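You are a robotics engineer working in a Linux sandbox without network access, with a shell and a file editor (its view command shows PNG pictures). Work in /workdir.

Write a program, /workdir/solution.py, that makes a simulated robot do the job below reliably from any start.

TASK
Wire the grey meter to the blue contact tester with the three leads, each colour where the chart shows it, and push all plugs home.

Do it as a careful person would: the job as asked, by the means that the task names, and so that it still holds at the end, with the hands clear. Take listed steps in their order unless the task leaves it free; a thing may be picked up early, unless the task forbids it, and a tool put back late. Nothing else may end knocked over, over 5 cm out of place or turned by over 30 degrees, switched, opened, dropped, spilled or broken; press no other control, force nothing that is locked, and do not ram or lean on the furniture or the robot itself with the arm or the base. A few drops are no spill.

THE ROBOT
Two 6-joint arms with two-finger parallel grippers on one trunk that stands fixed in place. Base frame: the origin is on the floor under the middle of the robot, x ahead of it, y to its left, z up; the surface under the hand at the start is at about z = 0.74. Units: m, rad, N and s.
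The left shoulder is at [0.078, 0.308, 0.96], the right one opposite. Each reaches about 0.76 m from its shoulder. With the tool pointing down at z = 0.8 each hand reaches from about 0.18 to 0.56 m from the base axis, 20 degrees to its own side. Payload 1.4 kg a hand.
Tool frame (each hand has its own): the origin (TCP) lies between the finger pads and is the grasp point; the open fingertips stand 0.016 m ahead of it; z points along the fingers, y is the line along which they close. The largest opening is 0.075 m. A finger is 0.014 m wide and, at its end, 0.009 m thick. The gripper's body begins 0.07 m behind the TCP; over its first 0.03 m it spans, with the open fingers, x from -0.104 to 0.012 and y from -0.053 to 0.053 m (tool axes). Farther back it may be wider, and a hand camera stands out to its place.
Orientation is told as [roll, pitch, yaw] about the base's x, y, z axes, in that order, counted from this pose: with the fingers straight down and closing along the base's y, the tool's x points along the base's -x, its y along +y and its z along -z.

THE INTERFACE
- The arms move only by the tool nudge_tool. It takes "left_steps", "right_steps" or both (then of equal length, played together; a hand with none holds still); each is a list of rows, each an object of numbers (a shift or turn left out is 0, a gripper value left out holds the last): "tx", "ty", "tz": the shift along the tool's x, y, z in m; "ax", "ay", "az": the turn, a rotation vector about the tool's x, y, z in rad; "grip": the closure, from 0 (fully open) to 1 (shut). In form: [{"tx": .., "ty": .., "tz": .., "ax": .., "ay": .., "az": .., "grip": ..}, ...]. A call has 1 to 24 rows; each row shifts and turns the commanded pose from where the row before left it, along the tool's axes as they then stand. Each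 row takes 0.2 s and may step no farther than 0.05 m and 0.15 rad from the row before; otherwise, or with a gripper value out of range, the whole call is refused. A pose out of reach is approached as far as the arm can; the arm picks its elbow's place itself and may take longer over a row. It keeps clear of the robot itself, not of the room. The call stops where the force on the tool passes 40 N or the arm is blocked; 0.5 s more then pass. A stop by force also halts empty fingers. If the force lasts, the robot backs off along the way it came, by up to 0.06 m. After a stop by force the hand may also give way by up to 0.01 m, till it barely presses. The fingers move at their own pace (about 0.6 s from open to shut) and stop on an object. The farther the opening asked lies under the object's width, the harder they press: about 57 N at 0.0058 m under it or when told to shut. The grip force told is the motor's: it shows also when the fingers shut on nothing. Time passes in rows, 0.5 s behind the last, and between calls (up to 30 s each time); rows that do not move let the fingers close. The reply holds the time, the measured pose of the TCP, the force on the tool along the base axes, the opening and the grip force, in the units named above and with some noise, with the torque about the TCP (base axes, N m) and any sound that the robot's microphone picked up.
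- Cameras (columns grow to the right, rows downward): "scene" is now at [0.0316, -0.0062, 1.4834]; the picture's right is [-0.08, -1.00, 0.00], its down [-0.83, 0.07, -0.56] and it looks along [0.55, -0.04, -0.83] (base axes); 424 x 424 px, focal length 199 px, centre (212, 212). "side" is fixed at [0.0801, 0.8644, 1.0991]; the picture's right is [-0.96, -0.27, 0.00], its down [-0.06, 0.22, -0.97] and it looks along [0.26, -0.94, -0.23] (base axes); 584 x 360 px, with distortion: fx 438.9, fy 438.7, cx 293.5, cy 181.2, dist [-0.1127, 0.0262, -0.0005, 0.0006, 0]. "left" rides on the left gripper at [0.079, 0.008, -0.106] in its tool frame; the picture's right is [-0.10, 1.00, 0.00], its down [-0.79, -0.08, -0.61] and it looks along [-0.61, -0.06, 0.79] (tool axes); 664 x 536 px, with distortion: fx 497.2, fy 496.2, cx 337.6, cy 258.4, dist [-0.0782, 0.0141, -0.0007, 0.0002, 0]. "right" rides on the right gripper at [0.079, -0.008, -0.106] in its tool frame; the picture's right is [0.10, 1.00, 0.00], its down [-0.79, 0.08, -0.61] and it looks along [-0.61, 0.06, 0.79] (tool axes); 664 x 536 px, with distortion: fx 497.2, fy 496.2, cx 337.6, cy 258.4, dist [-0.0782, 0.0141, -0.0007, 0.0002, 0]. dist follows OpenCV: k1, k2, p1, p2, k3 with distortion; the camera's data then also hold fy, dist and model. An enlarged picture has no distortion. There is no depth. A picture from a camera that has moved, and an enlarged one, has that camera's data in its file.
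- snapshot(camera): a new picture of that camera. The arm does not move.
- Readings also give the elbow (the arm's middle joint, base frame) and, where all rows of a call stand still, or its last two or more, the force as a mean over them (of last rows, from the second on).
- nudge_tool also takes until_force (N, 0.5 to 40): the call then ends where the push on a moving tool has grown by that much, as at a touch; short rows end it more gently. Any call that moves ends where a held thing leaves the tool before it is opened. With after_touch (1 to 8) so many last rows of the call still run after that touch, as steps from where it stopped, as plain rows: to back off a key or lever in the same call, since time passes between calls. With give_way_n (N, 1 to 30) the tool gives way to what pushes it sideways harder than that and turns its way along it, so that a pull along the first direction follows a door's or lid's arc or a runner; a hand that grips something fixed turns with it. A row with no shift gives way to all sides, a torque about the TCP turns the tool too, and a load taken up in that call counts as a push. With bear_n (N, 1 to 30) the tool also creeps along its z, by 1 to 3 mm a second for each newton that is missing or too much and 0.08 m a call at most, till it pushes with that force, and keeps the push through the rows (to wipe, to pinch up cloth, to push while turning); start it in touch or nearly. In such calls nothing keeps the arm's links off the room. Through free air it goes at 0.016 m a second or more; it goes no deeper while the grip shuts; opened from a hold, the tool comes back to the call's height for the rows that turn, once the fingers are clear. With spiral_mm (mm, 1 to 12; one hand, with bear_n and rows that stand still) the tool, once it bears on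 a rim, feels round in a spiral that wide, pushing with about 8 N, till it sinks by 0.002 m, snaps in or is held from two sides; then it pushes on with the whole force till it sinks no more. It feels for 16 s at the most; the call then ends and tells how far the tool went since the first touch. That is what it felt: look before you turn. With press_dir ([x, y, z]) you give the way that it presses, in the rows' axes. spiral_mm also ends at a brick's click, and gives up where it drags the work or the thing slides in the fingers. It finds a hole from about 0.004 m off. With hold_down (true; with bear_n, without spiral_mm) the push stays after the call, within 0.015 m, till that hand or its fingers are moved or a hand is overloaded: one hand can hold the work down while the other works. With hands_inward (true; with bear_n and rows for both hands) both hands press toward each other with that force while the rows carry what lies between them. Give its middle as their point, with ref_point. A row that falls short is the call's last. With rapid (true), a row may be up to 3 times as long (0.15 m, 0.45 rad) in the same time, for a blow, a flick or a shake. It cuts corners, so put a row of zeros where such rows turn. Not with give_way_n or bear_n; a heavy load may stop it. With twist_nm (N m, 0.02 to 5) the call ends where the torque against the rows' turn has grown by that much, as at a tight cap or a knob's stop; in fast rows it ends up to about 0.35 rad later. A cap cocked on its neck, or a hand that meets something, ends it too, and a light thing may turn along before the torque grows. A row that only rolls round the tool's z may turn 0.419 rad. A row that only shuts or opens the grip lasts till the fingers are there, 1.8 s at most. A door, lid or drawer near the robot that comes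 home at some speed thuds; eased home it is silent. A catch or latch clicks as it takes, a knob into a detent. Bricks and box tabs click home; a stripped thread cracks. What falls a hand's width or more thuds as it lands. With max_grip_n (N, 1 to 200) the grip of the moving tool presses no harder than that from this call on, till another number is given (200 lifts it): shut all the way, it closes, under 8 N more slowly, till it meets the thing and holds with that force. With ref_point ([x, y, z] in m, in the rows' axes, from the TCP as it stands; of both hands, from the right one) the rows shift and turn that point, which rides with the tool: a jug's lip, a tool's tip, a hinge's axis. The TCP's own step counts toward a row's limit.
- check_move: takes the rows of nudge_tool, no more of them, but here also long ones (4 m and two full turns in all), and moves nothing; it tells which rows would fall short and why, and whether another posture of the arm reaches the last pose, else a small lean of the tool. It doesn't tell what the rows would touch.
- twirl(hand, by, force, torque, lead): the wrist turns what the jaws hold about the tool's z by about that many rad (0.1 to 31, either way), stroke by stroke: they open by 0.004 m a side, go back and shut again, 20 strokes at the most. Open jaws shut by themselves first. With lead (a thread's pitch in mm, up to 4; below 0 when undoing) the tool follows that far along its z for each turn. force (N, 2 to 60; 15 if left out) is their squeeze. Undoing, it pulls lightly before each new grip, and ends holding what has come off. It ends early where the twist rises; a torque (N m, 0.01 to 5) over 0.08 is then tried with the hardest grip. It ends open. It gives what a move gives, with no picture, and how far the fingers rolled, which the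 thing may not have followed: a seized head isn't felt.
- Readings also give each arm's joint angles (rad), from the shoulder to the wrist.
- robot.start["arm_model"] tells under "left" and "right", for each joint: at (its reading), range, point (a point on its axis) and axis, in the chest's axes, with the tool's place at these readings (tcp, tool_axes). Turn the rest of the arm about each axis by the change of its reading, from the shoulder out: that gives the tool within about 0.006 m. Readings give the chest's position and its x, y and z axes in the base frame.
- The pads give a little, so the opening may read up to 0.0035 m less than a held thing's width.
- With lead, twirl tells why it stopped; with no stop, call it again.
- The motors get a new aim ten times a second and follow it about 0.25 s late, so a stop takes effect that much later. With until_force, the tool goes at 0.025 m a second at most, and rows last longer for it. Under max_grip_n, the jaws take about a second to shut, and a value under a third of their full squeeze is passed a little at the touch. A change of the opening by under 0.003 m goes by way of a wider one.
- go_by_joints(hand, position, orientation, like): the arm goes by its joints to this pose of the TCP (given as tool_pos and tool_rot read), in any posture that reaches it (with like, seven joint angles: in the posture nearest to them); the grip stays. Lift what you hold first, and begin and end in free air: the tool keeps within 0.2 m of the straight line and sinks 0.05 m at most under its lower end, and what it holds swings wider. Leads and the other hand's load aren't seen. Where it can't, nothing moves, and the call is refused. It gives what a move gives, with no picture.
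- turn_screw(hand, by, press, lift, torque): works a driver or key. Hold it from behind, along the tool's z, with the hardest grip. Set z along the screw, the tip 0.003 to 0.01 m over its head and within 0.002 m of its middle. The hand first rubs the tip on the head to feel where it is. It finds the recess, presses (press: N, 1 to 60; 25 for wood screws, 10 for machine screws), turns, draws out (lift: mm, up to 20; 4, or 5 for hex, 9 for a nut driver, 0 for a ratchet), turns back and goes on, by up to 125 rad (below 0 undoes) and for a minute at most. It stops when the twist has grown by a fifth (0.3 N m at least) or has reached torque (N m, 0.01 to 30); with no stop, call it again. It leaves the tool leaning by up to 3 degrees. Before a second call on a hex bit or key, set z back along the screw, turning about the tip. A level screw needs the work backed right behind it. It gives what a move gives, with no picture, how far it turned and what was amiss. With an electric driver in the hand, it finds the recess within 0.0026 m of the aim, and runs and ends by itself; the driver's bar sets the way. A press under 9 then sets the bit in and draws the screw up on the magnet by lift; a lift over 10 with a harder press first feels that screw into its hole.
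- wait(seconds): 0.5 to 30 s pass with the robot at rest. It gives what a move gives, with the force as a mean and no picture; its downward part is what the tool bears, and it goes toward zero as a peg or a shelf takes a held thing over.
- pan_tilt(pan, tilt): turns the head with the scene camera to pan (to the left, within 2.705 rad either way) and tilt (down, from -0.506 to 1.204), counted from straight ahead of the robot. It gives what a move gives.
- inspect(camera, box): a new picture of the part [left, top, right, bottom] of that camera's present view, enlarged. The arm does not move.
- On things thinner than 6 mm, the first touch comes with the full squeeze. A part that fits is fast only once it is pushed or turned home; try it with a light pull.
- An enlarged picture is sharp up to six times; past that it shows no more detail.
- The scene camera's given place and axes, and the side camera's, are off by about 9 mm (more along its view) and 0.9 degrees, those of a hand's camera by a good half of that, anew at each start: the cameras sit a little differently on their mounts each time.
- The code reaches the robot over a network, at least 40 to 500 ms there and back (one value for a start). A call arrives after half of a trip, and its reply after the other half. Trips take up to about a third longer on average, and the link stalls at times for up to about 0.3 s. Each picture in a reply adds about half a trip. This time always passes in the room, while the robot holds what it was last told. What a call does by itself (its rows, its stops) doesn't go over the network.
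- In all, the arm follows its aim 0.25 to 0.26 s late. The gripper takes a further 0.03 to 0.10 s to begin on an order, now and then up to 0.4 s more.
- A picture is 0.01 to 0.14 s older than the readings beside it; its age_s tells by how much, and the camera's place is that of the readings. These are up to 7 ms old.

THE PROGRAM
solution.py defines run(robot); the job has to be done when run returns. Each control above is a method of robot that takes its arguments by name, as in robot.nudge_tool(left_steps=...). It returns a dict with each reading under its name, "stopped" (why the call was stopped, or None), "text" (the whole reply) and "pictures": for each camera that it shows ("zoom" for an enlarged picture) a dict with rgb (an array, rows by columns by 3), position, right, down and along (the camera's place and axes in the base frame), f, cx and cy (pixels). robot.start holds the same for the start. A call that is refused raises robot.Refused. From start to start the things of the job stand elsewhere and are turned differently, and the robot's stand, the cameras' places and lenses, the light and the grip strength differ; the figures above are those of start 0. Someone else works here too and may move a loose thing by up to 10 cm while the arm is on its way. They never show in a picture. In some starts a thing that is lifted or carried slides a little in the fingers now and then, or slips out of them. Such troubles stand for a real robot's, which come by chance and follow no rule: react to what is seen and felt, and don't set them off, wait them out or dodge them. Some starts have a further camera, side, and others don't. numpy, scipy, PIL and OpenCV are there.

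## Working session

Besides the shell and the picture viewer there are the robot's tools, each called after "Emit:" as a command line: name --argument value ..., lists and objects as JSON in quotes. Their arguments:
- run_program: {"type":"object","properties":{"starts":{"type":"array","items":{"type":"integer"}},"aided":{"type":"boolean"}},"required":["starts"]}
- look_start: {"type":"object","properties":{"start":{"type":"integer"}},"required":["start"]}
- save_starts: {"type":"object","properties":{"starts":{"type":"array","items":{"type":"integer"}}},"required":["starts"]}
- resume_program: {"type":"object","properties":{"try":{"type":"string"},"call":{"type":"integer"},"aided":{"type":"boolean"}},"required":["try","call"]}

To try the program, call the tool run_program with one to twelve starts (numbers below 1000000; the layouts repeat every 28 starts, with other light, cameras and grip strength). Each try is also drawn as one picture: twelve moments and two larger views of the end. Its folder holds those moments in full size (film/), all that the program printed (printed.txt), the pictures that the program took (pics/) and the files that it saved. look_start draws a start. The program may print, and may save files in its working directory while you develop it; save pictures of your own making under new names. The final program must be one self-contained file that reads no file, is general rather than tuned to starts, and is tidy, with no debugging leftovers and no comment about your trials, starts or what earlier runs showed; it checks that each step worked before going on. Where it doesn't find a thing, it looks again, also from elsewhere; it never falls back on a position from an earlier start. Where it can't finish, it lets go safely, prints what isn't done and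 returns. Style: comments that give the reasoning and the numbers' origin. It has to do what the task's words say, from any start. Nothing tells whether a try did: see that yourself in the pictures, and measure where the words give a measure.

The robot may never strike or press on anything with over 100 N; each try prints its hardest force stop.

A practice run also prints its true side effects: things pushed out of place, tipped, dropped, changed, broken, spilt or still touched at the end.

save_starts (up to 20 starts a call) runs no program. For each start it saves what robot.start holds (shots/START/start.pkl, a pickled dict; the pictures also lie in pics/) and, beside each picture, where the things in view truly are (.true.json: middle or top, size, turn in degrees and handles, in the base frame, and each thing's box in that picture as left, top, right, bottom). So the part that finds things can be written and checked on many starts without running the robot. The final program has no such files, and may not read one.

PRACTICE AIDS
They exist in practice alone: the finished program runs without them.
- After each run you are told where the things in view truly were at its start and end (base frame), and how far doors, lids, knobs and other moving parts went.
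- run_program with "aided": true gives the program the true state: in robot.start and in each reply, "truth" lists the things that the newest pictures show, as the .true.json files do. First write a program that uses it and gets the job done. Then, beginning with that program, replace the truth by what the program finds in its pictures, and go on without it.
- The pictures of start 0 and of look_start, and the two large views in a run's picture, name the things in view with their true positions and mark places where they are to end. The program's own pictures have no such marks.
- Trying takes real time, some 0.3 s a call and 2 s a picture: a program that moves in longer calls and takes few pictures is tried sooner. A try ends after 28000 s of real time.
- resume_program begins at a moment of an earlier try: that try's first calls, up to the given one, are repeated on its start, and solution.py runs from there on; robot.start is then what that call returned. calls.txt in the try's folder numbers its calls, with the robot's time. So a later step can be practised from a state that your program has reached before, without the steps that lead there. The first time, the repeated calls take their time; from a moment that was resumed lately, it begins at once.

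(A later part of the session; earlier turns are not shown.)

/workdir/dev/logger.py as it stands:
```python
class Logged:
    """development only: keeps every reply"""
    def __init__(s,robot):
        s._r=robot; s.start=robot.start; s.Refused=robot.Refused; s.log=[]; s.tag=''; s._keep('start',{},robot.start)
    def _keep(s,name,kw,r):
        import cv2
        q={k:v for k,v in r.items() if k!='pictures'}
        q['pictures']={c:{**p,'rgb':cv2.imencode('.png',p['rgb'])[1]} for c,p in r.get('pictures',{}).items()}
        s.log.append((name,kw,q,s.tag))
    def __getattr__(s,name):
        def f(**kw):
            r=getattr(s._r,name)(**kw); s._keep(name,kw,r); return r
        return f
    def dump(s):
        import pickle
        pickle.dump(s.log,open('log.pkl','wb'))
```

```bash
cd /workdir && wc -l src/* dev/* && cat build.sh && cat src/60_job*
```

```text
    93 src/10_geometry.py
   107 src/20_view.py
   152 src/30_boxes.py
   289 src/40_plugs.py
   109 src/45_survey.py
   261 src/50_arm.py
   148 src/55_room.py
   637 src/60_job.py
    22 dev/base.py
    19 dev/cam.py
    19 dev/common.py
    18 dev/e1.py
    35 dev/e2.py
    66 dev/e3.py
    28 dev/e4.py
    46 dev/e5.py
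    30 dev/e6.py
    28 dev/e7.py
    27 dev/e8.py
     5 dev/ed.py
    36 dev/kin.py
    41 dev/lib.py
    20 dev/load.py
    16 dev/logger.py
    29 dev/wrap.py
  2281 total
#!/bin/sh
cd /workdir; cat src/[0-9]*.py dev/logger.py dev/wrap.py > solution.py; python3 -m py_compile solution.py; python3 -m pyflakes solution.py 2>/dev/null
# ---------------------------------------------------------------- grasps

Job = collections.namedtuple("Job", "colour box socket")
Loose = collections.namedtuple("Loose", "score colour frame ground")      # what looks like a plug, and where seen
# kind: "plug" if the plug can go into its socket as it is taken, "carry" if it must be laid somewhere else
# first, "drag" if only its lead can be taken. thing: the frame of the plug or of that piece of lead. grasp: the
# tool in that frame once the fingers are shut. skew: by how much the hand comes down turned from that.
Plan = collections.namedtuple("Plan", "cost kind hand thing grasp skew opening")

OPENING = 22 * MM                     # 4 mm to spare on each side of a plug, and clear of the next socket
ENTERED = 3 * MM - PIN                # with the body's front nearer the face than this, the pin is in its hole
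HOLDING = (10.5 * MM, 13.8 * MM)      # a plug held by its flats reads 12 mm


def tip_height(tool):
    return apply(tool, [TIP, TIP * [-1, 1, 1]])[:, 2].min()


def grasp_at(lean, back, depth=FLAT - 0.5 * MM):
    """The tool in a plug's frame, so far behind the body's front, with its tips this deep under the axis."""
    return pose(leaning(lean), [-back, 0, -depth - tip_height(pose(leaning(lean)))])


def overhang(grasp, box):
    """How far the fingers stand out ahead of the plug's body, under the height of this box's top."""
    points = apply(grasp, FINGER)
    return points[points[:, 2] < BOX_TOP[box] + MM, 0].max()


def plugging_grasps(box):
    """(drawback, grasp) for plugging in. The fingers are wide, so the hand has to lean for the plug to go
    home with them 2.7 mm off the face; by more than 45 degrees, the camera would lie on the table. Where the
    plate is in the camera's way, a steep hand with a shallow grip passes over both the plate and the low
    tester, and sets the pin in half way."""
    for drawback, lean in [(0, 45)] if box == "meter" else [(0, 40), (0.15, 45), (0.3, 35)]:
        yield drawback, grasp_at(lean * DEG, overhang(grasp_at(lean * DEG, 0), box) + 2.7 * MM)
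    for drawback, lean in [] if box == "meter" else [(1.5, 18), (2.0, 15)]:
        yield drawback, grasp_at(lean * DEG, 29 * MM, 3 * MM)


def carrying_grasps(back, depth):
    """Grasps from either end that only serve to move a plug, with the pads this far behind its front."""
    for lean, way in itertools.product(np.array([15, 0, 30, 45, -8]) * DEG, (0, np.pi)):
        yield level([-back, 0, 0], way) @ grasp_at(lean, TIP[2] * np.sin(lean), depth)


def skewed(grasp, skew):
    """The grasp turned about the place where the pads meet the plug. Shutting turns the plug to them."""
    pads = apply(grasp, [0, 0, 10 * MM]) * [1, 1, 0]
    return level(pads, skew) @ shift(*-pads) @ grasp


AHEAD = pose(leaning(0))              # turns a tool's frame so that its x points ahead


def cost_of(option):
    return option[0]


def above(frame, *heights):
    return [shift(z=height * MM) @ frame for height in heights]


def around(plug, margin):
    return apply(plug, cuboid((REAR - TAIL - margin, margin), (-FLAT - margin, FLAT + margin), (-FLAT, FLAT)))


# ---------------------------------------------------------------- the job

class Wiring:
    ROUNDS = 36                       # six plugs, and plenty to spare for moving them and trying again

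    def __init__(self, robot):
        self.robot = robot
        self.hands = [Hand(robot, side) for side in ("left", "right")]
        self.room = Room(self.hands)
        self.jobs = []
        self.head_error = np.zeros(3)     # where the head sees the boxes, less where the hands do
        self.ground = None                # the table as the head saw it last
        self.loose = []                   # what looks like a plug on the table
        self.searched = []                # points of the table at which a hand has looked in vain
        self.setbacks = []                # (frame, kind, cost): what has not worked at a plug that lay there
        self.taken_at = None              # where the hand stood when it shut on the plug that it holds

    def open_jobs(self):
        return [job for job in self.jobs if job not in self.room.seated]

    # ------------------------------------------------------------ getting to know the room

    def park(self, but=None, style=0):
        """Raise the hands out of the head's view, with their cameras turned inward. They swing inward only,
        since a wall may stand close beside the robot. The other styles hide other parts of the view."""
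        swing, radius, height, lean, roll = ((15, 0.25, 1.45, 95, 90), (0, 0.31, 1.38, 75, 90), (10, 0.31, 1.3, 75, 45))[style]
        for hand, inward in zip(self.hands, (-1, 1)):
            goal = level([*hand.chain.points[0][:2], height], inward * swing * DEG) \
                @ pose(leaning(lean * DEG) @ turn([0, 0, inward * roll * DEG]), [radius, 0, 0])
            if hand is but or np.abs(hand.pose - goal).max() < 0.1:
                continue
            if self.room.wall is None:
                ends = hand.chain.solve([hand.read, goal])[0]
                hand.move(*[hand.chain.forward(angles)[0] for angles in np.linspace(*ends, 13)[1:]], step=45 * MM)
            else:
                self.room.travel(hand, goal)

    def find_boxes(self):
        """The boxes, the wall and the chart, as the head sees them. True once all are known."""
        room = self.room
        whole = View(self.robot.snapshot(camera="scene")["pictures"]["scene"])
        # Both the tester and the chart's panel are blue; thrown onto the table the tester is the nearer.
        patches = [whole.on_plane(patch[0], UP * SOCKET_Z, UP) for patch in blue_patches(whole.rgb)]
        if not patches:
            return False
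        near = min(patches, key=np.linalg.norm)
        view = enlarged(self.robot, apply(level(near, np.arctan2(near[1], near[0])),
                                          cuboid((-0.25, 0.1), (-0.3, 0.4), (-0.045, 0))))
        room.boxes = boxes_in(view, near)
        if len(room.boxes) < 2:
            return False
        meter, tester = room.boxes["meter"], room.boxes["tester"]
        middle = level([*(meter + tester)[:2, 3] / 2, TABLE], heading_of(meter + tester))
        patch, _ = view.flatten(grid(middle, 0, np.arange(-0.14, -0.03, 0.005), 1, np.arange(-0.2, 0.2, 0.005)))
        wall = wall_in(view, middle, np.median(patch, axis=(0, 1)))
        room.wall = middle @ shift(y=-0.7) if wall is None else wall
        room.middle = level(middle[:3, 3], heading_of(room.wall))
        room.front = front_in(view, room.middle)
        if not self.jobs:
            frame = room.middle @ shift(0.2)                  # the chart hangs just behind the boxes
            chart = chart_in(enlarged(self.robot, apply(frame, cuboid((0, 0), (-0.35, 0.35), (0.15, 0.45)))), frame)
            self.jobs = [Job(colour, box, socket) for colour, sockets in (chart or {}).items()
                         for box, socket in zip(("meter", "tester"), sockets)]
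        return bool(self.jobs)

    def study_face(self, hand, name):
        """Look at a bare face from close by. This levels the hand and keeps the face's pattern."""
        room, box = self.room, self.room.boxes[name]
        stations = room.easiest(hand, [
            box @ level([0, side, 0], swing * DEG) @ pose(leaning(lean * DEG), [-back, 0, height])
            for lean, back, height in ((35, 0.11, 0.11), (25, 0.11, 0.14), (15, 0.06, 0.11))
            for swing in (0, 15, -15, 30, -30) for side in (0, 0.04, -0.04)], 20 * MM)
        if not stations:
            return None
        for station in stations[:3]:
            room.travel(hand, station)
            if not hand.mount_known:
                hand.find_mount(hand.look())
            view = hand.look(apply(box, cuboid((0, 0), (-0.14, 0.14), (-0.06, 0.05))))
            for _, frame, pixels in socket_rows(view, box[:3, 3], 0.17):
                frame = fit_rings(view, frame, pixels) if face_name(view, frame) == name else None
                if frame is not None:
                    room.faces.setdefault(name, Face(view, frame))
                    return hand.level_on(frame, heading_of(box))
        raise Trouble(f"the {hand.side} hand does not see the {name}'s sockets")

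    def get_ready(self):
        """Find the boxes, read the chart, and level each hand on the box on its side. Where only one arm
        reaches the boxes, it studies both."""
        room = self.room
        for hand in self.hands:
            hand.find_mount(View(self.robot.start["pictures"][hand.side]))
        pan, tilt = self.robot.start["head pan, tilt"]
        for style, aside in ((0, 0), (1, 0.15), (2, -0.15), (0, 0.6), (0, -0.6), (1, 0)):
            try:
                self.park(style=style)
                if aside or room.boxes:
                    self.robot.pan_tilt(pan=pan + aside, tilt=tilt)
                for hand in self.hands:
                    if not hand.mount_known:
                        hand.find_mount(hand.look())
                if not self.find_boxes():
                    continue
                errors = {}
                for name, hands in (("meter", self.hands), ("tester", self.hands[::-1])):
                    for hand in hands:
                        seen = self.study_face(hand, name)
                        if seen is not None:
                            errors[name], room.boxes[name] = (room.boxes[name] - seen)[:3, 3], seen
                            self.park()
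                            break
                # The head's error is much the same for both boxes, unless one was moved meanwhile.
                if len(errors) == 2 and np.linalg.norm(errors["meter"] - errors["tester"]) < 35 * MM:
                    self.head_error = (errors["meter"] + errors["tester"]) / 2
                    room.wall, room.middle = (shift(*-self.head_error) @ frame for frame in (room.wall, room.middle))
                    return True
            except Trouble as trouble:
                print(f"Looking again: {trouble}.")
        return False

    def survey(self):
        """Check that the boxes and the seated plugs are still in place, and find the loose plugs."""
        room = self.room
        self.park()
        view = enlarged(self.robot, apply(room.middle, cuboid((-0.28, 0.14), (-0.47, 0.47), (0, 0))))
        view.frame = shift(*-self.head_error) @ view.frame
        faces = {name: room.faces[name].search(view, frame) for name, frame in room.boxes.items()}
        for name, seen in faces.items():
            if seen is not None:
                place = view.on_plane(view.pixels(seen[:3, 3]), UP * SOCKET_Z, UP)
                if np.linalg.norm(place - room.boxes[name][:3, 3]) > 20 * MM:
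                    trace("MOVED", name, eul(room.boxes[name]), eul(level(place, heading_of(seen))))
                    room.boxes[name] = level(place, heading_of(seen))
        self.ground = Ground(view, (room.middle @ shift(-0.05))[:3, 3], 0.5, room, self.hands)
        for job in [job for job in room.seated if faces[job.box] is not None]:
            share = plug_shows(view, faces[job.box] @ shift(y=SOCKET_Y[job.socket]), job.colour, self.ground.table)
            trace("seated", tuple(job), share)
            if share < 0.3:
                print(f"The {job.colour} plug is no longer in the {job.box}.")
                room.seated.remove(job)
        self.loose = []
        self.note_plugs(self.ground)
        trace("loose", [(colour, round(score, 2), *eul(f)[[0, 1, 5]].round().tolist()) for score, colour, f, _ in self.loose])

    def note_plugs(self, ground):
        """Add what a picture shows of the colours that are still wanted, except where a hand saw nothing."""
        for colour in sorted({job.colour for job in self.open_jobs()}):
            for score, plug in ground.plugs(colour):
                if score > 0.6 and self.setback(plug, "absent", 10 * MM) < 2 and not any(
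                        other.colour == colour and distance(plug, other.frame) < 35 * MM for other in self.loose):
                    self.loose.append(Loose(float(score), colour, plug, ground))

    def missing(self):
        """The colours of which fewer plugs are plain to see than are still wanted."""
        return list(collections.Counter(job.colour for job in self.open_jobs())
                    - collections.Counter(plug.colour for plug in self.loose if plug.score > 0.68))

    def setback(self, plug, kind, within=30 * MM):
        return sum(cost for frame, other, cost in self.setbacks if other == kind and distance(plug, frame) < within)

    # ------------------------------------------------------------ planning

    def able(self):
        return [hand for hand in self.hands if hand.levelled]

    def plugging_strain(self, hand, job, grasp):
        socket, deepest = self.room.socket(job), max(overhang(grasp, job.box) + 2.7 * MM, 0)
        return self.room.strain(hand, [socket @ shift(-back, 0, up) @ grasp for back, up in
                                       ((deepest, 0), (30 * MM, 0), (35 * MM, 40 * MM))], OPENING, 1.5 * MM)

    def picking(self, kind, hand, thing, grasp, cost):
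        """The best plan to take a lying thing into this grasp."""
        best = Plan(np.inf, kind, hand, thing, grasp, 0.0, OPENING)
        for skew in np.array([0, 10, -10, 20, -20, 30, -30, 40, -40]) * DEG:
            least = cost + abs(skew) / (12 * DEG)
            if least < best.cost:
                opening = OPENING + 20 * MM * abs(np.sin(skew))       # a skewed plug takes more room
                strain = self.room.strain(hand, above(thing @ skewed(grasp, skew), 0, 25, 50), opening)
                best = min(best, best._replace(cost=least + strain, skew=skew, opening=opening), key=cost_of)
        return best

    def plan(self, job, plug, ground, hands, kinds=("plug", "carry", "drag")):
        """The best way to get at a plug for this job; None if there is none. The fixed costs (5.5 and 8) stand
        for the further steps and risks of carrying and dragging. A lead that lies across the plug covers a
        tenth of it, and would come between the fingers: then it is better to draw the plug out."""
        plans = [Plan(np.inf, *[None] * 6)]
        across = 90 * max(ground.litter(plug, (-38, -2), (-4, 5), job.colour) - 0.03, 0)
< truncated lines 284-395 >
... 18 * MM, 20)
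            trace("plan", plan.kind, plan.cost, plan.skew / DEG, eul(plan.grasp))
            if self.room.strain(hand, [plug @ skewed(plan.grasp, plan.skew)], plan.opening, 0) < np.inf:
                self.take(job, plug, plan)
                return plan
        self.setbacks += [(spot, "plug", 8), (spot, "carry", 8)]
        raise Trouble(f"the fingers have no room at the {job.colour} plug")

    def take(self, job, plug, plan):
        hand = plan.hand
        high = hand.lower(plug @ skewed(plan.grasp, plan.skew), tip_height(plan.grasp) + FLAT)
        hand.grip(0)
        trace("grip", high * 1000, hand.opening * 1000, hand.force)
        if not HOLDING[0] < hand.opening < HOLDING[1]:
            raise Trouble(f"the fingers did not get the {job.colour} plug by its flats")
        hand.held = hand.taken = inverse(shift(z=np.clip(high - MM, -2 * MM, 3 * MM)) @ plan.grasp)
        self.taken_at = hand.pose
        hand.move(*above(hand.pose, 45), limit=SNAG)
        if plan.kind == "plug":
            self.check_held(hand, job.colour)

    def check_held(self, hand, colour):
        """Measure how the plug sits in the fingers; it may have slid or slipped out."""
        view = hand.look(around(hand.pose @ hand.held, 8 * MM))
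        if hand.opening < HOLDING[0]:
            raise Trouble(f"the {colour} plug slipped out of the fingers")
        plug, fit = held_plug(view, hand.pose @ hand.held)
        if covered(view, plug, colour) > 0.15:
            trace("covered", covered(view, plug, colour))
            raise Caught(f"another lead lies between the fingers with the {colour} plug")
        # The picture tells the distance from the camera only to 2.5 mm. Unless the plug has slid, it sits at
        # the pads as it was taken: to 2.5 mm lengthwise, and to 1 mm in height, since the table was felt.
        pads = apply(inverse(hand.taken), [0, 0, 10 * MM]) * [1, 0, 0]
        slides = np.linspace(-6, 6, 49)[:, None] * MM * unit(apply(plug, [REAR, 0, 0]) - view.frame[:3, 3])
        off = (apply(inverse(hand.pose @ hand.taken), apply(plug, pads) + slides) - pads) / [2.5 * MM, 2.5 * MM, MM]
        costs = ((slides / (2.5 * MM)) ** 2).sum(1) + 4 * np.log1p((off ** 2).sum(1) / 4)
        hand.held = inverse(hand.pose) @ shift(*slides[costs.argmin()]) @ plug
        trace("held", eul(inverse(hand.held))[[0, 1, 2, 4]], "slide", (costs.argmin() - 24) / 4, fit, covered(view, plug, colour))

    def lay_down(self, hand, job):
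        """Lay the held plug on a bare part of the table, from where it can be plugged in."""
        room, places = self.room, []
        lean = np.arctan2(hand.held[2, 0], abs(hand.held[0, 0]))
        for x, y, heading in itertools.product((-0.05, -0.08, -0.11), np.arange(-0.3, 0.31, 0.03), range(-60, 61, 20)):
            spot = room.middle @ level([x, y, FLAT], heading * DEG)
            # A plug that has slid in the fingers must not make the hand lean more than the camera allows.
            target = spot @ pose(turn([0, max(lean - 45 * DEG, 0), 0])) @ inverse(hand.held)
            lowest = min(tip_height(target), apply(target @ hand.held, BODY_CORNERS)[:, 2].min())
            cost = 20 * self.ground.litter(spot, (-50, 15), (-25, 25)) + abs(heading) / 60 + 4 * distance(spot, hand.pose)
            places.append((cost, spot, above(shift(z=TABLE + 0.5 * MM - lowest) @ target, 35, 0), hand))
        target = self.best_place(job, places)
        if target is None:
            raise Trouble("there is no free place for the plug")
        self.set_down(hand, target)

    def set_down(self, hand, target):
        self.room.travel(hand, *above(target, 35))
        hand.lower(target)
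        self.release(hand)

    def release(self, hand):
        hand.grip(OPENING + 4 * MM)
        hand.held = None
        hand.move(*above(hand.pose, 35))

    def drag(self, job, plug, plan):
        """Draw a plug that the fingers cannot get at over the table by its lead, gently held."""
        hand, piece = plan.hand, plan.thing
        hand.grip(plan.opening)
        self.look_down(hand, piece[:3, 3], heading_of(piece @ skewed(plan.grasp, plan.skew) @ AHEAD))
        ground = Ground(hand.look(around(piece @ shift(BODY / 2), 35 * MM)), piece[:3, 3], 60 * MM,
                        self.room, [hand])
        piece = ground.lead_at(job.colour, [piece @ level([0, side * MM, 0], bend * DEG) @ shift(7 * MM)
                                            for side in range(-18, 19) for bend in range(-30, 31, 10)])
        if piece is None:
            raise Trouble(f"the hand's camera does not show the {job.colour} lead")
        target, places = piece @ shift(-7 * MM) @ skewed(plan.grasp, plan.skew), []
        for length, bend in itertools.product(np.arange(0.04, 0.17, 0.02), np.arange(-75, 76, 15) * DEG):
            # The plug trails the hand, so it ends on the line from the hand to where it lies now.
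            way = -length * turn(UP * bend) @ piece[:3, 0]
            end = piece[:3, 3] + way
            ahead = unit((plug[:3, 3] - end) * [1, 1, 0])
            spot = level(end + ahead * distance(plug, piece) + UP * (FLAT - CABLE), np.arctan2(ahead[1], ahead[0]))
            if self.room.on_table(end) and self.room.gaps(np.linspace(plug[:3, 3], spot[:3, 3], 9)).min() > 0:
                places.append((5 * length + abs(bend) + 10 * self.ground.litter(spot, (-40, -10), (-22, 22)), spot,
                               [shift(*way * share + UP * 5 * MM) @ target for share in (0.3, 0.6, 1)], hand))
        goal = self.best_place(job, places)
        if goal is None or self.room.strain(hand, [target], plan.opening, 0) == np.inf:
            raise Trouble(f"there is no room to draw the {job.colour} lead")
        self.room.travel(hand, *above(target, 25))
        high = hand.lower(target, 0.3 * MM)
        hand.grip(2 * MM)
        trace("drag", high * 1000, hand.opening * 1000, eul(target), eul(goal))
        if not 2.3 * MM < hand.opening < 5.5 * MM:
            raise Trouble(f"the fingers did not get the {job.colour} lead alone")
        hand.move(*above(hand.pose, 5), shift(z=high) @ goal, step=10 * MM)
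        self.release(hand)

    # ------------------------------------------------------------ plugging in

    def see_socket(self, hand, job, reach):
        """Bring the box's frame and the hand's levelling up to date from the face."""
        box, face = self.room.boxes[job.box], self.room.faces[job.box]
        view = hand.look()
        seen = face.track(view, box, reach)
        if seen is None:
            seen = face.search(view, box)
            seen = None if seen is None else face.track(view, seen, 12 * MM)
        if seen is None:
            raise Trouble(f"the {job.box}'s face is not in sight")
        trace("face", eul(inverse(box) @ seen))
        moved = distance(seen, box) > 25 * MM
        self.room.boxes[job.box] = hand.level_on(seen, heading_of(seen if moved else box))
        return moved

    def push(self, hand, socket, deepest):
        """Push the plug along its axis, harder where it does not go on, until it snaps home or has come to the
        deepest place allowed. It slides with 5 to 10 N and snaps at about 14 N; at 31 N the box would slide.
        Returns where the body's front stands before the face (0 is home)."""
        grasp, force = inverse(hand.held), 2
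        lead = (hand.aim - hand.read)[:3, 3]
        depth = (inverse(socket) @ hand.pose @ hand.held)[0, 3]
        while not hand.snapped and depth < deepest:
            against, *aside = -hand.force @ socket[:3, :3]
            if max(force + 4, against) > (22 if depth > ENTERED else 14) or np.hypot(*aside) > 16:
                break
            goal = socket @ shift(depth + MM)
            hand.press(goal @ grasp, goal[:3, 3], socket[:3, 0] * force, lead)
            place = (inverse(socket) @ hand.pose @ hand.held)[:3, 3]
            trace("push", force, place * 1000, socket[:3, :3].T @ hand.force, "snap" * hand.snapped)
            if place[0] < ENTERED:                            # not yet in the hole: keep the pin before it
                lead = lead - 0.5 * socket[:3, 1:3] @ place[1:]
            force += 1.5 * (place[0] - depth < 0.8 * MM)
            depth = place[0]
        goal = socket @ shift(depth)
        hand.press(goal @ grasp, goal[:3, 3], np.zeros(3), lead)
        trace("relax", (inverse(socket) @ hand.pose @ hand.held)[:3, 3] * 1000, socket[:3, :3].T @ hand.force)
        return depth

    def plug_in(self, hand, job):
        room = self.room

        def station(back, up=0.0):
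            return room.socket(job) @ shift(-back * MM, 0, up * MM) @ inverse(hand.held)

        def check_room():
            if room.strain(hand, [station(28), station(11)], hand.opening, 0) == np.inf \
                    or room.margins(hand, [station(11)], hand.opening)[2] < 10 * MM:
                raise Trouble(f"the {job.colour} plug cannot go in as it is held")
        room.travel(hand, station(35, up=40))
        if self.see_socket(hand, job, 20 * MM):
            room.travel(hand, station(35, up=40))
            self.see_socket(hand, job, 10 * MM)
        self.check_held(hand, job.colour)
        check_room()
        hand.move(station(28), limit=SNAG)
        self.see_socket(hand, job, 10 * MM)
        hand.snapped = False
        try:
            # The hole takes a pin from about 1.5 mm off. The camera looks along the plug from above, so it
            # tells left from right well and the height less well: if the pin stands on the rim, try that.
            for up in (0, 0, -1.5, 1.5, -3, 3):
                hand.settle(station(21), MM)
                self.check_held(hand, job.colour)
                self.see_socket(hand, job, 6 * MM)
                check_room()
                hand.settle(station(17, up), 0.5 * MM)
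                socket = room.socket(job) @ shift(z=up * MM)
                spare = -overhang(inverse(hand.held), job.box)
                depth = self.push(hand, socket, 4 * MM if spare > 0 else spare - 1.5 * MM)
                if hand.snapped or (depth > ENTERED and self.stays_in(hand, job)):
                    self.push_home(hand, job)
                    break
            if not hand.snapped:
                raise Trouble(f"the {job.colour} plug does not go home")
        except Trouble:
            if not hand.snapped:                              # straight back, in case the pin is in its hole
                hand.move(shift(*-25 * MM * room.socket(job)[:3, 0]) @ hand.pose, step=5 * MM)
                raise
        hand.grip(OPENING)
        hand.held = None
        room.seated.add(job)
        print(f"The {job.colour} plug has snapped into the {job.box}'s socket {job.socket + 1}.")
        hand.move(shift(*-12 * MM * room.socket(job)[:3, 0] + 45 * MM * UP) @ hand.pose, step=10 * MM)

    def stays_in(self, hand, job):
        """Whether the pictures show the pin so far in its hole that the fingers may let go. A pin that stands
        on the rim lets the hand go on too, by tipping the plug."""
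        self.check_held(hand, job.colour)
        self.see_socket(hand, job, 6 * MM)
        plug = inverse(self.room.socket(job)) @ hand.pose @ hand.held
        trace("stays", eul(plug))
        return plug[0, 3] > 5 * MM - PIN and np.hypot(*plug[1:3, 3]) < 2.5 * MM and abs(plug[2, 0]) < 6 * DEG

    def push_home(self, hand, job):
        """Where the fingers have come to the face before the plug is home, take it farther back, by its tail
        if need be, and push again."""
        for _ in range(2):
            if not hand.snapped:
                socket = self.room.socket(job)
                plug = socket @ shift((inverse(socket) @ hand.pose @ hand.held)[0, 3])
                grasp = inverse(plug) @ hand.pose
                grasp = shift(-max(overhang(grasp, job.box) + 5 * MM, 3 * MM), -grasp[1, 3]) @ grasp
                hand.grip(OPENING)
                hand.settle(plug @ grasp, 0.7 * MM)
                hand.grip(0)
                trace("regrip", hand.opening * 1000, eul(grasp))
                if hand.opening < 2 * CABLE:
                    raise Trouble(f"the {job.colour} plug fell from its socket")
                hand.held = hand.taken = inverse(hand.pose) @ plug
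                self.push(hand, socket, 4 * MM)

    # ------------------------------------------------------------ the whole

    def let_go(self, hand, job, caught):
        """After a trouble: lay down what the hand still holds, and free the fingers. What is caught goes back
        to where it came from."""
        ways = [lambda: self.lay_down(hand, job), lambda: self.set_down(hand, self.taken_at)]
        for way in ways[::-1] if caught else ways:
            if hand.held is not None and hand.opening > 2 * CABLE:
                try:
                    way()
                except Trouble as trouble:
                    print(f"Laying the plug down did not work: {trouble}.")
        if hand.opening < HOLDING[1] or hand.held is not None:
            self.release(hand)

    def attempt(self, job, plug, plan):
        """Carry out a plan. What did not work at this plug costs more the next time, so that other ways are
        tried in turn."""
        trace("JOB", tuple(job), plan.hand.side, eul(plug), plan.kind, plan.cost)
        self.park(but=plan.hand)
        try:
            if plan.kind == "drag":
                self.drag(job, plug, plan)
            elif self.pick(job, plug, plan).kind == "carry":
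                self.lay_down(plan.hand, job)
            else:
                self.plug_in(plan.hand, job)
        except Trouble as trouble:
            print(f"Trying again: {trouble}.")
            caught = isinstance(trouble, Caught) and plan.hand.opening > HOLDING[0]
            self.setbacks += [(plug, "plug", 8), (plug, "carry", 4)] if caught else []
            self.let_go(plan.hand, job, caught)
        if job not in self.room.seated:
            self.setbacks.append((plug, plan.kind, 3))

    def work(self):
        if not self.get_ready():
            print("Not done: the boxes or the chart were not found, so nothing is wired.")
            return
        for _ in range(self.ROUNDS):
            try:
                self.survey()
                if not self.open_jobs():
                    break
                # A hidden plug comes first, before other leads are laid over it.
                choice = (self.missing() and self.search(False)) or self.choose(self.loose)
                if not choice:
                    self.searched = []
                    choice = self.search(True)
                if not choice:
                    break
                self.attempt(*choice)
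            except Trouble as trouble:
                print(f"Looking again: {trouble}.")
        for job in self.open_jobs():
            print(f"Not done: the {job.colour} plug is not in the {job.box}'s socket {job.socket + 1}.")


def run(robot):
    Wiring(robot).work()
```

```bash
cd /workdir && sed -n 245,365p src/60_job.py
```

```text
                strain = self.room.strain(hand, above(thing @ skewed(grasp, skew), 0, 25, 50), opening)
                best = min(best, best._replace(cost=least + strain, skew=skew, opening=opening), key=cost_of)
        return best

    def plan(self, job, plug, ground, hands, kinds=("plug", "carry", "drag")):
        """The best way to get at a plug for this job; None if there is none. The fixed costs (5.5 and 8) stand
        for the further steps and risks of carrying and dragging. A lead that lies across the plug covers a
        tenth of it, and would come between the fingers: then it is better to draw the plug out."""
        plans = [Plan(np.inf, *[None] * 6)]
        across = 90 * max(ground.litter(plug, (-38, -2), (-4, 5), job.colour) - 0.03, 0)
        for hand, (drawback, grasp) in itertools.product(hands, plugging_grasps(job.box)):
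            cost = drawback + across + self.setback(plug, "plug") + self.plugging_strain(hand, job, grasp)
            if cost < min(plans, key=cost_of).cost:
                plans.append(self.picking("plug", hand, plug, grasp, cost))
        cost = 5.5 + across + self.setback(plug, "carry")
        if "carry" in kinds and cost < min(plans, key=cost_of).cost:
            plans += [self.picking("carry", hand, plug, grasp, cost)
                      for hand in hands for grasp in carrying_grasps(BODY / 2, FLAT - 0.5 * MM)]
        for i, piece in enumerate(ground.lead(job.colour, plug) if "drag" in kinds else []):
            cost = 8 + self.setback(plug, "drag") + 0.1 * i + 12 * ground.litter_beside(piece, 0)
            if i >= 2 and cost < min(plans, key=cost_of).cost:
                plans += [self.picking("drag", hand, piece, grasp, cost)
                          for hand in hands for grasp in carrying_grasps(0, CABLE - 0.3 * MM)]
        best = min(plans, key=cost_of)
        return best if best.cost < np.inf else None

    def choose(self, plugs):
        """(job, plug, plan) to go on with: a plug that is plain to see, easy to take and clear of other
        leads, and of these one near the middle, where the leads of seated plugs will come to hang. Each
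        end of a lead goes to the nearer box, so that no lead is looped."""
        options = []
        for score, colour, plug, ground in plugs:
            job = min((job for job in self.open_jobs() if job.colour == colour),
                      key=lambda job: distance(plug, self.room.boxes[job.box]))
            plan = self.plan(job, plug, ground, self.able())
            if plan is not None:
                aside = abs((inverse(self.room.middle) @ plug)[1, 3])
                options.append((8 * max(0.75 - score, 0) + 0.1 * plan.cost + 3 * ground.litter_beside(plug, -25)
                                + 4 * aside + 2 * self.setback(plug, "absent", 10 * MM), job, plug, plan))
        return min(options, key=cost_of)[1:] if options else None

    def best_place(self, job, places):
        """Of these (cost, plug's frame, poses that the hand must take for it, hand), the last pose for the
        place from which the plug is best taken up again. None if the hand reaches none."""
        best = (np.inf, None)
        for cost, spot, poses, hand in sorted(places, key=cost_of):
            if cost < best[0] and self.room.gaps(apply(spot, PLUG)).min() > 20 * MM:
                cost += self.room.strain(hand, poses, OPENING)
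                if cost < best[0]:
                    plan = self.plan(job, spot, self.ground, self.able(), ("plug",))
                    cost += 9 if plan is None else plan.cost
                    cost += 3 * (not self.room.in_sight(self.ground.eye, apply(spot, [REAR, 0, 0])))
                    best = min(best, (cost, poses[-1]), key=cost_of)
        return best[1]

    # ------------------------------------------------------------ picking and laying down

    def look_down(self, hand, point, heading):
        stations = self.room.lookouts(hand, point, heading)
        if not stations:
            raise Trouble(f"the {hand.side} hand cannot look there")
        self.room.travel(hand, stations[0])

    def see_plug(self, hand, colour, plug, reach, swing):
        """The pose of the lying plug that the hand's camera shows within reach (m) and swing (degrees) of this
        one, and the ground round it."""
        view, middle = hand.look(around(plug, reach)), plug @ shift(-BODY / 2)
        ground = Ground(view, middle[:3, 3], reach + 70 * MM, self.room, [hand])
        match, fits = colour_match(view.rgb, ground.table, colour), [(0.0, None)]
        headings = heading_of(plug) + np.arange(-swing, swing + 1, 10) * DEG
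        for _, frame in ground.plugs(colour, headings, [middle[:3, 3]]):
            if distance(frame @ shift(-BODY / 2), middle) < 1.5 * reach and max(fits, key=cost_of)[0] < 0.75:
                fits.append(fit_plug(view, match, frame, [0.15, 0.1, 0.3, 0.03, 0.03, 0.012],
                                     np.array([4, 2.5, 1.2, 0.7, 0.5, 0.4]) * MM)[::-1])
                trace("see", colour, eul(fits[-1][1]), fits[-1][0])
        outline, frame = max(fits, key=cost_of)
        if outline < 0.42:
            raise Trouble(f"the hand's camera does not show the {colour} plug")
        return level(frame[:3, 3], heading_of(frame)), ground

    def search(self, everywhere):
        """Look with the hands for the plugs that the head misses: where the plate or a box hides the table from
        it, or else everywhere. Returns what to go on with, if anything."""
        room, wanted = self.room, self.missing()
        points = grid(shift(z=FLAT) @ room.middle, 0, np.arange(-0.24, 0.13, 0.04), 1, np.arange(-0.5, 0.5, 0.04))
        points = points[room.on_table(points) & (room.gaps(points + 0.07 * UP) > 8 * MM)]
        points = sorted(points, key=lambda point: (not self.ground.hides(point), np.linalg.norm(point)))
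        for point in points if everywhere else filter(self.ground.hides, points):
            hand = min(self.able(), key=lambda hand: np.linalg.norm(hand.chain.points[0] - point))
            bearing = np.arctan2(*(point - hand.chain.points[0])[1::-1])
            if any(np.linalg.norm(point - other) < 70 * MM for other in self.searched) \
                    or not room.lookouts(hand, point, bearing):
                continue
            self.searched.append(point)
            self.park(but=hand)
            self.look_down(hand, point, bearing)
            known = len(self.loose)
            self.note_plugs(Ground(hand.look(), point, 0.16, room, [hand]))
            trace("search", point, [(colour, round(score, 2), *eul(f)[[0, 1, 5]].round().tolist()) for score, colour, f, _ in self.loose[known:]])
            choice = self.choose(plug for plug in self.loose[known:] if everywhere or plug.colour in wanted)
            if choice:
                self.searched.pop()
                return choice
        return None

    def pick(self, job, plug, plan):
        """Take up the plug, after two closer looks. Returns the plan that was carried out."""
        hand, spot = plan.hand, plug
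        hand.grip(plan.opening)
        self.look_down(hand, apply(plug, [-BODY / 2, 0, 0]), heading_of(plug @ skewed(plan.grasp, plan.skew) @ AHEAD))
        try:
            plug, ground = self.see_plug(hand, job.colour, plug, 45 * MM, 180)
        except Trouble:
            self.setbacks += [(spot, "absent", 1), (spot, "plug", 5), (spot, "carry", 5)]
            raise
        for _ in range(2):
            plan = self.plan(job, plug, ground, [hand], ("plug", "carry"))
            if plan is None:
                break
            hand.grip(plan.opening)
            self.room.travel(hand, *above(plug @ skewed(plan.grasp, plan.skew), 30))
```

```bash
cd /workdir && cat src/50_arm.py
```

```text
# ---------------------------------------------------------------- the arms

WIDEST = 75 * MM
# The corner of a fingertip on the camera's side, in the tool frame, and how far its highest point in
# a picture lies outside the pad. With a leaning tool this corner is the hand's lowest point.
TIP, TIP_OUTSIDE = np.array([6.5, 0, 14.5]) * MM, 1.8 * MM
# N m per rad, from the joints' give under a known push. The wrist is soft: 10 N turn it by 9 degrees.
STIFFNESS = np.array([350, 250, 350, 13, 13.5, 12])


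SNAG = 9                              # N: twice what a free lead and the joints' friction show, half of what moves a box


class Trouble(Exception):
    """A step did not work."""


class Caught(Trouble):
    """A lead is caught on the hand or on what it holds."""


class Chain:
    """An arm's joints, from robot.start["arm_model"]: one upright axis, three parallel ones that work in
    an upright plane, and two that meet in the wrist's centre in that plane."""

    JOINTS = [0, 1, 3, 4, 5, 6]       # the third of the seven readings belongs to no joint

    def __init__(self, start, side):
        model = start["arm_model"][side]
        chest = pose(np.array(start["chest axes"]).T, start["chest position"])
        self.at, self.limits, points, axes = (np.array(model[key])[self.JOINTS]
                                              for key in ("at", "range", "point", "axis"))
        self.points, self.axes = apply(chest, points), unit(axes @ chest[:3, :3].T)
        self.tool = chest @ pose(Rotation.from_matrix(np.array(model["tool_axes"]).T).as_matrix(),
                                 model["tcp"])
        wrist = self.points[5] + self.axes[5] * (self.axes[5] @ (self.points[4] - self.points[5]))
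        self.wrist = apply(inverse(self.tool), wrist)
        self.lengths = np.linalg.norm(np.diff([*self.points[1:4], wrist], axis=0), axis=1)
        # The two arms are mirror images: some of their axes point the other way.
        across = np.cross(UP, wrist - self.points[0])
        usual = [UP, across, across, across, np.cross(across, wrist - self.points[3]), self.tool[:3, 2]]
        self.signs, self.zero = np.sign((self.axes * usual).sum(1)), 0.0
        self.zero = self.at - self.solve([self.tool])[0][0]

    def forward(self, angles):
        """The tool's pose, and a point and the direction of each axis."""
        frame, points, axes = np.eye(4), [], []
        for point, axis, angle in zip(self.points, self.axes, angles - self.at):
            points.append(apply(frame, point))
            axes.append(frame[:3, :3] @ axis)
            rotation = turn(axis * angle)
            frame = frame @ pose(rotation, point - rotation @ point)
        return frame @ self.tool, np.array(points), np.array(axes)

    def solve(self, tools):
        """For each pose: the joint angles, the least room (rad) to a joint's end, which is below 0 out of
        reach, and points along the arm from the elbow to the wrist."""
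        def dot(a, b):
            return (a * b).sum(-1)
        tools, (upper, fore, last) = np.asarray(tools), self.lengths
        wrist = tools[:, :3, :3] @ self.wrist + tools[:, :3, 3]
        out = unit((wrist - self.points[0]) * [1, 1, 0])
        side = np.cross(UP, out)
        lateral = dot(tools[:, :3, 2], side)
        down = unit(tools[:, :3, 2] - lateral[:, None] * side)
        ahead, offset = np.cross(down, side), self.points[1] - self.points[0]
        shoulder, knuckle = self.points[0] + out * np.hypot(*offset[:2]) + UP * offset[2], wrist - last * down
        span = np.linalg.norm(knuckle - shoulder, axis=1)
        bend = np.arccos(np.clip((span ** 2 - upper ** 2 - fore ** 2) / (2 * upper * fore), -1, 1))
        rise = np.arctan2((knuckle - shoulder)[:, 2], dot(knuckle - shoulder, out)) \
            + np.arctan2(fore * np.sin(bend), upper + fore * np.cos(bend))
        angles = self.zero + self.signs * np.c_[
            np.arctan2(out[:, 1], out[:, 0]), -rise, bend, rise - bend - np.arctan2(dot(down, out), -down[:, 2]),
            -np.arcsin(np.clip(lateral, -1, 1)),
            np.arctan2(dot(ahead, tools[:, :3, 1]), -dot(ahead, tools[:, :3, 0]))]
        angles = (angles + np.pi) % (2 * np.pi) - np.pi
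        room = np.minimum(angles - self.limits[:, 0], self.limits[:, 1] - angles).min(1)
        elbow = shoulder + upper * (out * np.cos(rise)[:, None] + UP * np.sin(rise)[:, None])
        links = np.stack([*np.linspace(elbow, knuckle, 5), wrist], 1)
        # Near full stretch the elbow's angle says little: count 2 mm of spare length as 0.01 rad.
        return angles, np.minimum(room, (upper + fore - span) / 0.2), links


class Hand:
    """One arm. Poses that go in and out are true ones, as far as pictures have corrected the motors'
    readings (tilt, sag) and the camera's place on the gripper (mount)."""

    def __init__(self, robot, side):
        self.robot, self.side = robot, side
        self.chain = Chain(robot.start, side)
        self.tilt, self.sag, self.levelled = np.eye(3), 0.0, False
        self.snapped = False          # whether a plug was heard to snap home since this was last cleared
        self.note(robot.start)
        self.aim = self.read
        self.mount = inverse(self.read) @ View(robot.start["pictures"][side]).frame
        self.mount_known = False
        self.held = None              # the pose of a held plug in the tool frame
        self.taken = None             # the same, as it was when the fingers shut

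    def note(self, reply):
        rotation = Rotation.from_euler("xyz", reply[self.side + "_tool_rot"]).as_matrix()
        self.read = pose(rotation @ leaning(0), reply[self.side + "_tool_pos"])
        self.opening = reply[self.side + "_opening"]
        self.force = np.array(reply[self.side + "_ft_force"])
        self.snapped |= "snap" in str(reply.get("heard"))

    @property
    def pose(self):
        return pose(self.tilt @ self.read[:3, :3], self.read[:3, 3] - UP * self.sag)

    def as_read(self, true):
        read = np.array(true)
        read[..., :3, :3] = self.tilt.T @ read[..., :3, :3]
        read[..., 2, 3] += self.sag
        return read

    def level_on(self, seen, heading):
        """Correct the readings by a box's face, which in truth stands upright at the sockets' height with
        this heading. Returns the face's frame as the corrected hand sees it."""
        fix, tool = turn(UP * heading) @ seen[:3, :3].T, self.pose[:3, 3]
        place = tool + fix @ (seen[:3, 3] - tool)
        self.tilt, self.sag, self.levelled = fix @ self.tilt, self.sag + place[2] - SOCKET_Z, True
        return level([*place[:2], SOCKET_Z], heading)

    def send(self, rows, limit=None):
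        guard = {} if limit is None else {"until_force": limit}
        for first in range(0, len(rows), 24):
            try:
                reply = self.robot.nudge_tool(**{self.side + "_steps": rows[first:first + 24]}, **guard)
            except self.robot.Refused as refusal:
                self.aim = self.read
                raise Trouble(f"the {self.side} arm refused a move ({refusal})") from refusal
            self.note(reply)
            if reply["stopped"] or "out of reach" in reply["text"]:
                self.aim = self.read  # the robot now aims at where the tool stands
                trace("STOP", reply["stopped"], self.force)
                raise (Caught if limit else Trouble)(
                    f"the {self.side} arm was stopped ({reply['stopped'] or 'out of reach'})")

    def steer(self, aims, step, limit=None):
        """Lead the aim through these aims in straight legs, by rows of at most this step; with a limit (N),
        slowly and only until the push has grown by that much."""
        rows, start = [], self.aim
        for aim in aims:
            swing, way = turn_of(start[:3, :3].T @ aim[:3, :3]), aim[:3, 3] - start[:3, 3]
            count = int(max(np.linalg.norm(way) / step, np.linalg.norm(swing) / min(8 * step, 0.14))) + 1
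            for i in range(count):
                along = (start[:3, :3] @ turn(swing * i / count)).T @ way
                rows.append(dict(zip(("tx", "ty", "tz", "ax", "ay", "az"),
                                     map(float, np.r_[along, swing] / count))))
            start = aim
        self.send(rows, limit)
        self.aim = start

    def move(self, *poses, step=15 * MM, limit=None):
        self.steer(self.as_read(poses), step, limit)
        # In free air the tool rests up to 10 mm off its aim. If more, either something holds the hand
        # or the robot has held the aim back.
        for last in (False, True):
            RES.append(eul(inverse(self.aim) @ self.read))
            if distance(self.aim, self.read) < (20 if last else 12) * MM:
                return
            trace("OFF", eul(inverse(self.aim) @ self.read), self.force)
            if np.linalg.norm(self.force) > 6:
                self.steer([self.read], step)
                raise Caught(f"something holds the {self.side} hand")
            self.aim = self.read
            if last:
                raise Trouble(f"the {self.side} arm did not get where it was sent")
            self.steer(self.as_read(poses[-1:]), step, limit)

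    def nudge(self, way):
        """Shift the aim along the base axes, keeping whatever lead it has on the tool."""
        self.steer([shift(*way) @ self.aim], 5 * MM)

    def settle(self, target, within):
        """Joint friction leaves the tool some millimetres off its aim: work that off, unless it touches."""
        self.steer([shift(*(self.aim - self.read)[:3, 3]) @ self.as_read(target)], 10 * MM)
        for _ in range(6):
            miss = target[:3, 3] - self.pose[:3, 3]
            if np.linalg.norm(miss) < within or np.linalg.norm(self.force) > 9:
                break
            self.nudge(0.7 * np.clip(miss, -4 * MM, 4 * MM))

    def lower(self, target, spare=0.5 * MM):
        """Feel for the table, which should lie this far under the hand at the target, and rise by as much.
        Returns how far above the target the hand then stands."""
        touch = shift(z=-spare) @ target
        self.settle(shift(z=15 * MM) @ touch, 2 * MM)
        self.settle(shift(z=3.5 * MM) @ touch, 0.7 * MM)
        free = min(self.force[2], 2)
        for _ in range(10):
            miss = touch[:3, 3] - self.pose[:3, 3]
            if miss[2] > 2.5 * MM or self.force[2] > free + 5:
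                break
            self.nudge([*0.5 * miss[:2], -MM])
        high = self.pose[2, 3] - touch[2, 3]
        self.nudge(spare * UP)
        if spare > MM:
            self.settle(shift(z=high) @ target, 0.7 * MM)
        return high

    def press(self, target, point, force, lead):
        """Aim so that the tool stands at the target while this point of it pushes with this force: each
        joint is sent ahead by as much as it gives under its share of the load."""
        aim = self.as_read(target)
        angles = self.chain.solve([aim])[0][0]
        tool, points, axes = self.chain.forward(angles)
        ahead = self.chain.forward(angles + np.cross(axes, point - points) @ force / STIFFNESS)[0]
        self.steer([shift(*lead) @ ahead @ inverse(tool) @ aim], 4 * MM)

    def grip(self, opening):
        if opening == 0 or abs(opening - self.opening) > 3 * MM:      # a smaller change goes by a wider opening
            self.send([{"grip": float(1 - opening / WIDEST)}])

    def look(self, at=None):
        """A picture of the hand's camera; enlarged to the points at, if these are given."""
        if at is None:
            reply = self.robot.snapshot(camera=self.side)
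        else:
            box = View(self.robot.start["pictures"][self.side], self.pose @ self.mount).box_round(at)
            reply = self.robot.inspect(camera=self.side, box=box)
        picture = reply["pictures"][self.side if at is None else "zoom"]
        if self.side + "_tool_pos" in reply:
            self.note(reply)
        return View(picture, self.pose @ self.mount)

    def find_mount(self, view):
        """The camera sits up to a centimetre off its given place: the fingertips in its picture tell."""
        tips = None if self.mount_known else self.tips_seen(view)
        if tips is not None:
            self.mount, self.mount_known = shift(*(TIP - tips)) @ self.mount, True

    def tips_seen(self, view):
        """Where the picture puts the middle between the fingertips, in the tool frame; None if they do
        not stand out. The fingers are dark wedges that point to the top of the picture."""
        light = view.rgb.max(2)
        smooth = np.log(cv2.blur(light, (3, 3)) + 5)
        y, x = np.mgrid[-14:15, -14:15]
        wedge, clear = (y > 2) & (np.abs(x) < 2 + y / 6), (np.hypot(x, y) > 5) & (y < np.abs(x) - 9)
        score = cv2.erode(smooth, clear.astype(np.uint8), borderType=cv2.BORDER_REPLICATE) \
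            - cv2.dilate(smooth, wedge.astype(np.uint8), borderType=cv2.BORDER_REPLICATE)
        half, tips = self.opening / 2 + TIP_OUTSIDE, []
        for u, v in view.pixels(apply(self.pose, TIP + [[0, -half, 0], [0, half, 0]])).astype(int):
            found = peaks(score[v - 55:v + 56, u - 55:u + 56], 0.25, 1, 1)     # 55 px are 15 mm
            if not found:
                return None
            u, v = u + found[0][1] - 55, v + found[0][0] - 55
            fine = cv2.resize(light[v - 10:v + 11, u - 8:u + 9], None, fx=4, fy=4,
                              interpolation=cv2.INTER_CUBIC)
            rows, columns = np.nonzero(fine < (np.median(fine[:16]) + np.percentile(fine, 5)) / 2)
            if len(rows) == 0:
                return None
            top = [columns[rows < rows.min() + 5].mean() + 0.5, rows.min()]
            tips.append(np.array(top) / 4 - 0.5 + [u - 8, v - 10])
        rays = view.rays(tips) @ self.pose[:3, :3]
        rays /= np.linalg.norm(rays[:, [0, 2]], axis=1, keepdims=True)
        left, right = self.mount[:3, 3] + rays * 2 * half / (rays[1, 1] - rays[0, 1])
        return (left + right) / 2 if np.abs(right - left)[[0, 2]].max() < 1.5 * MM else None
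```

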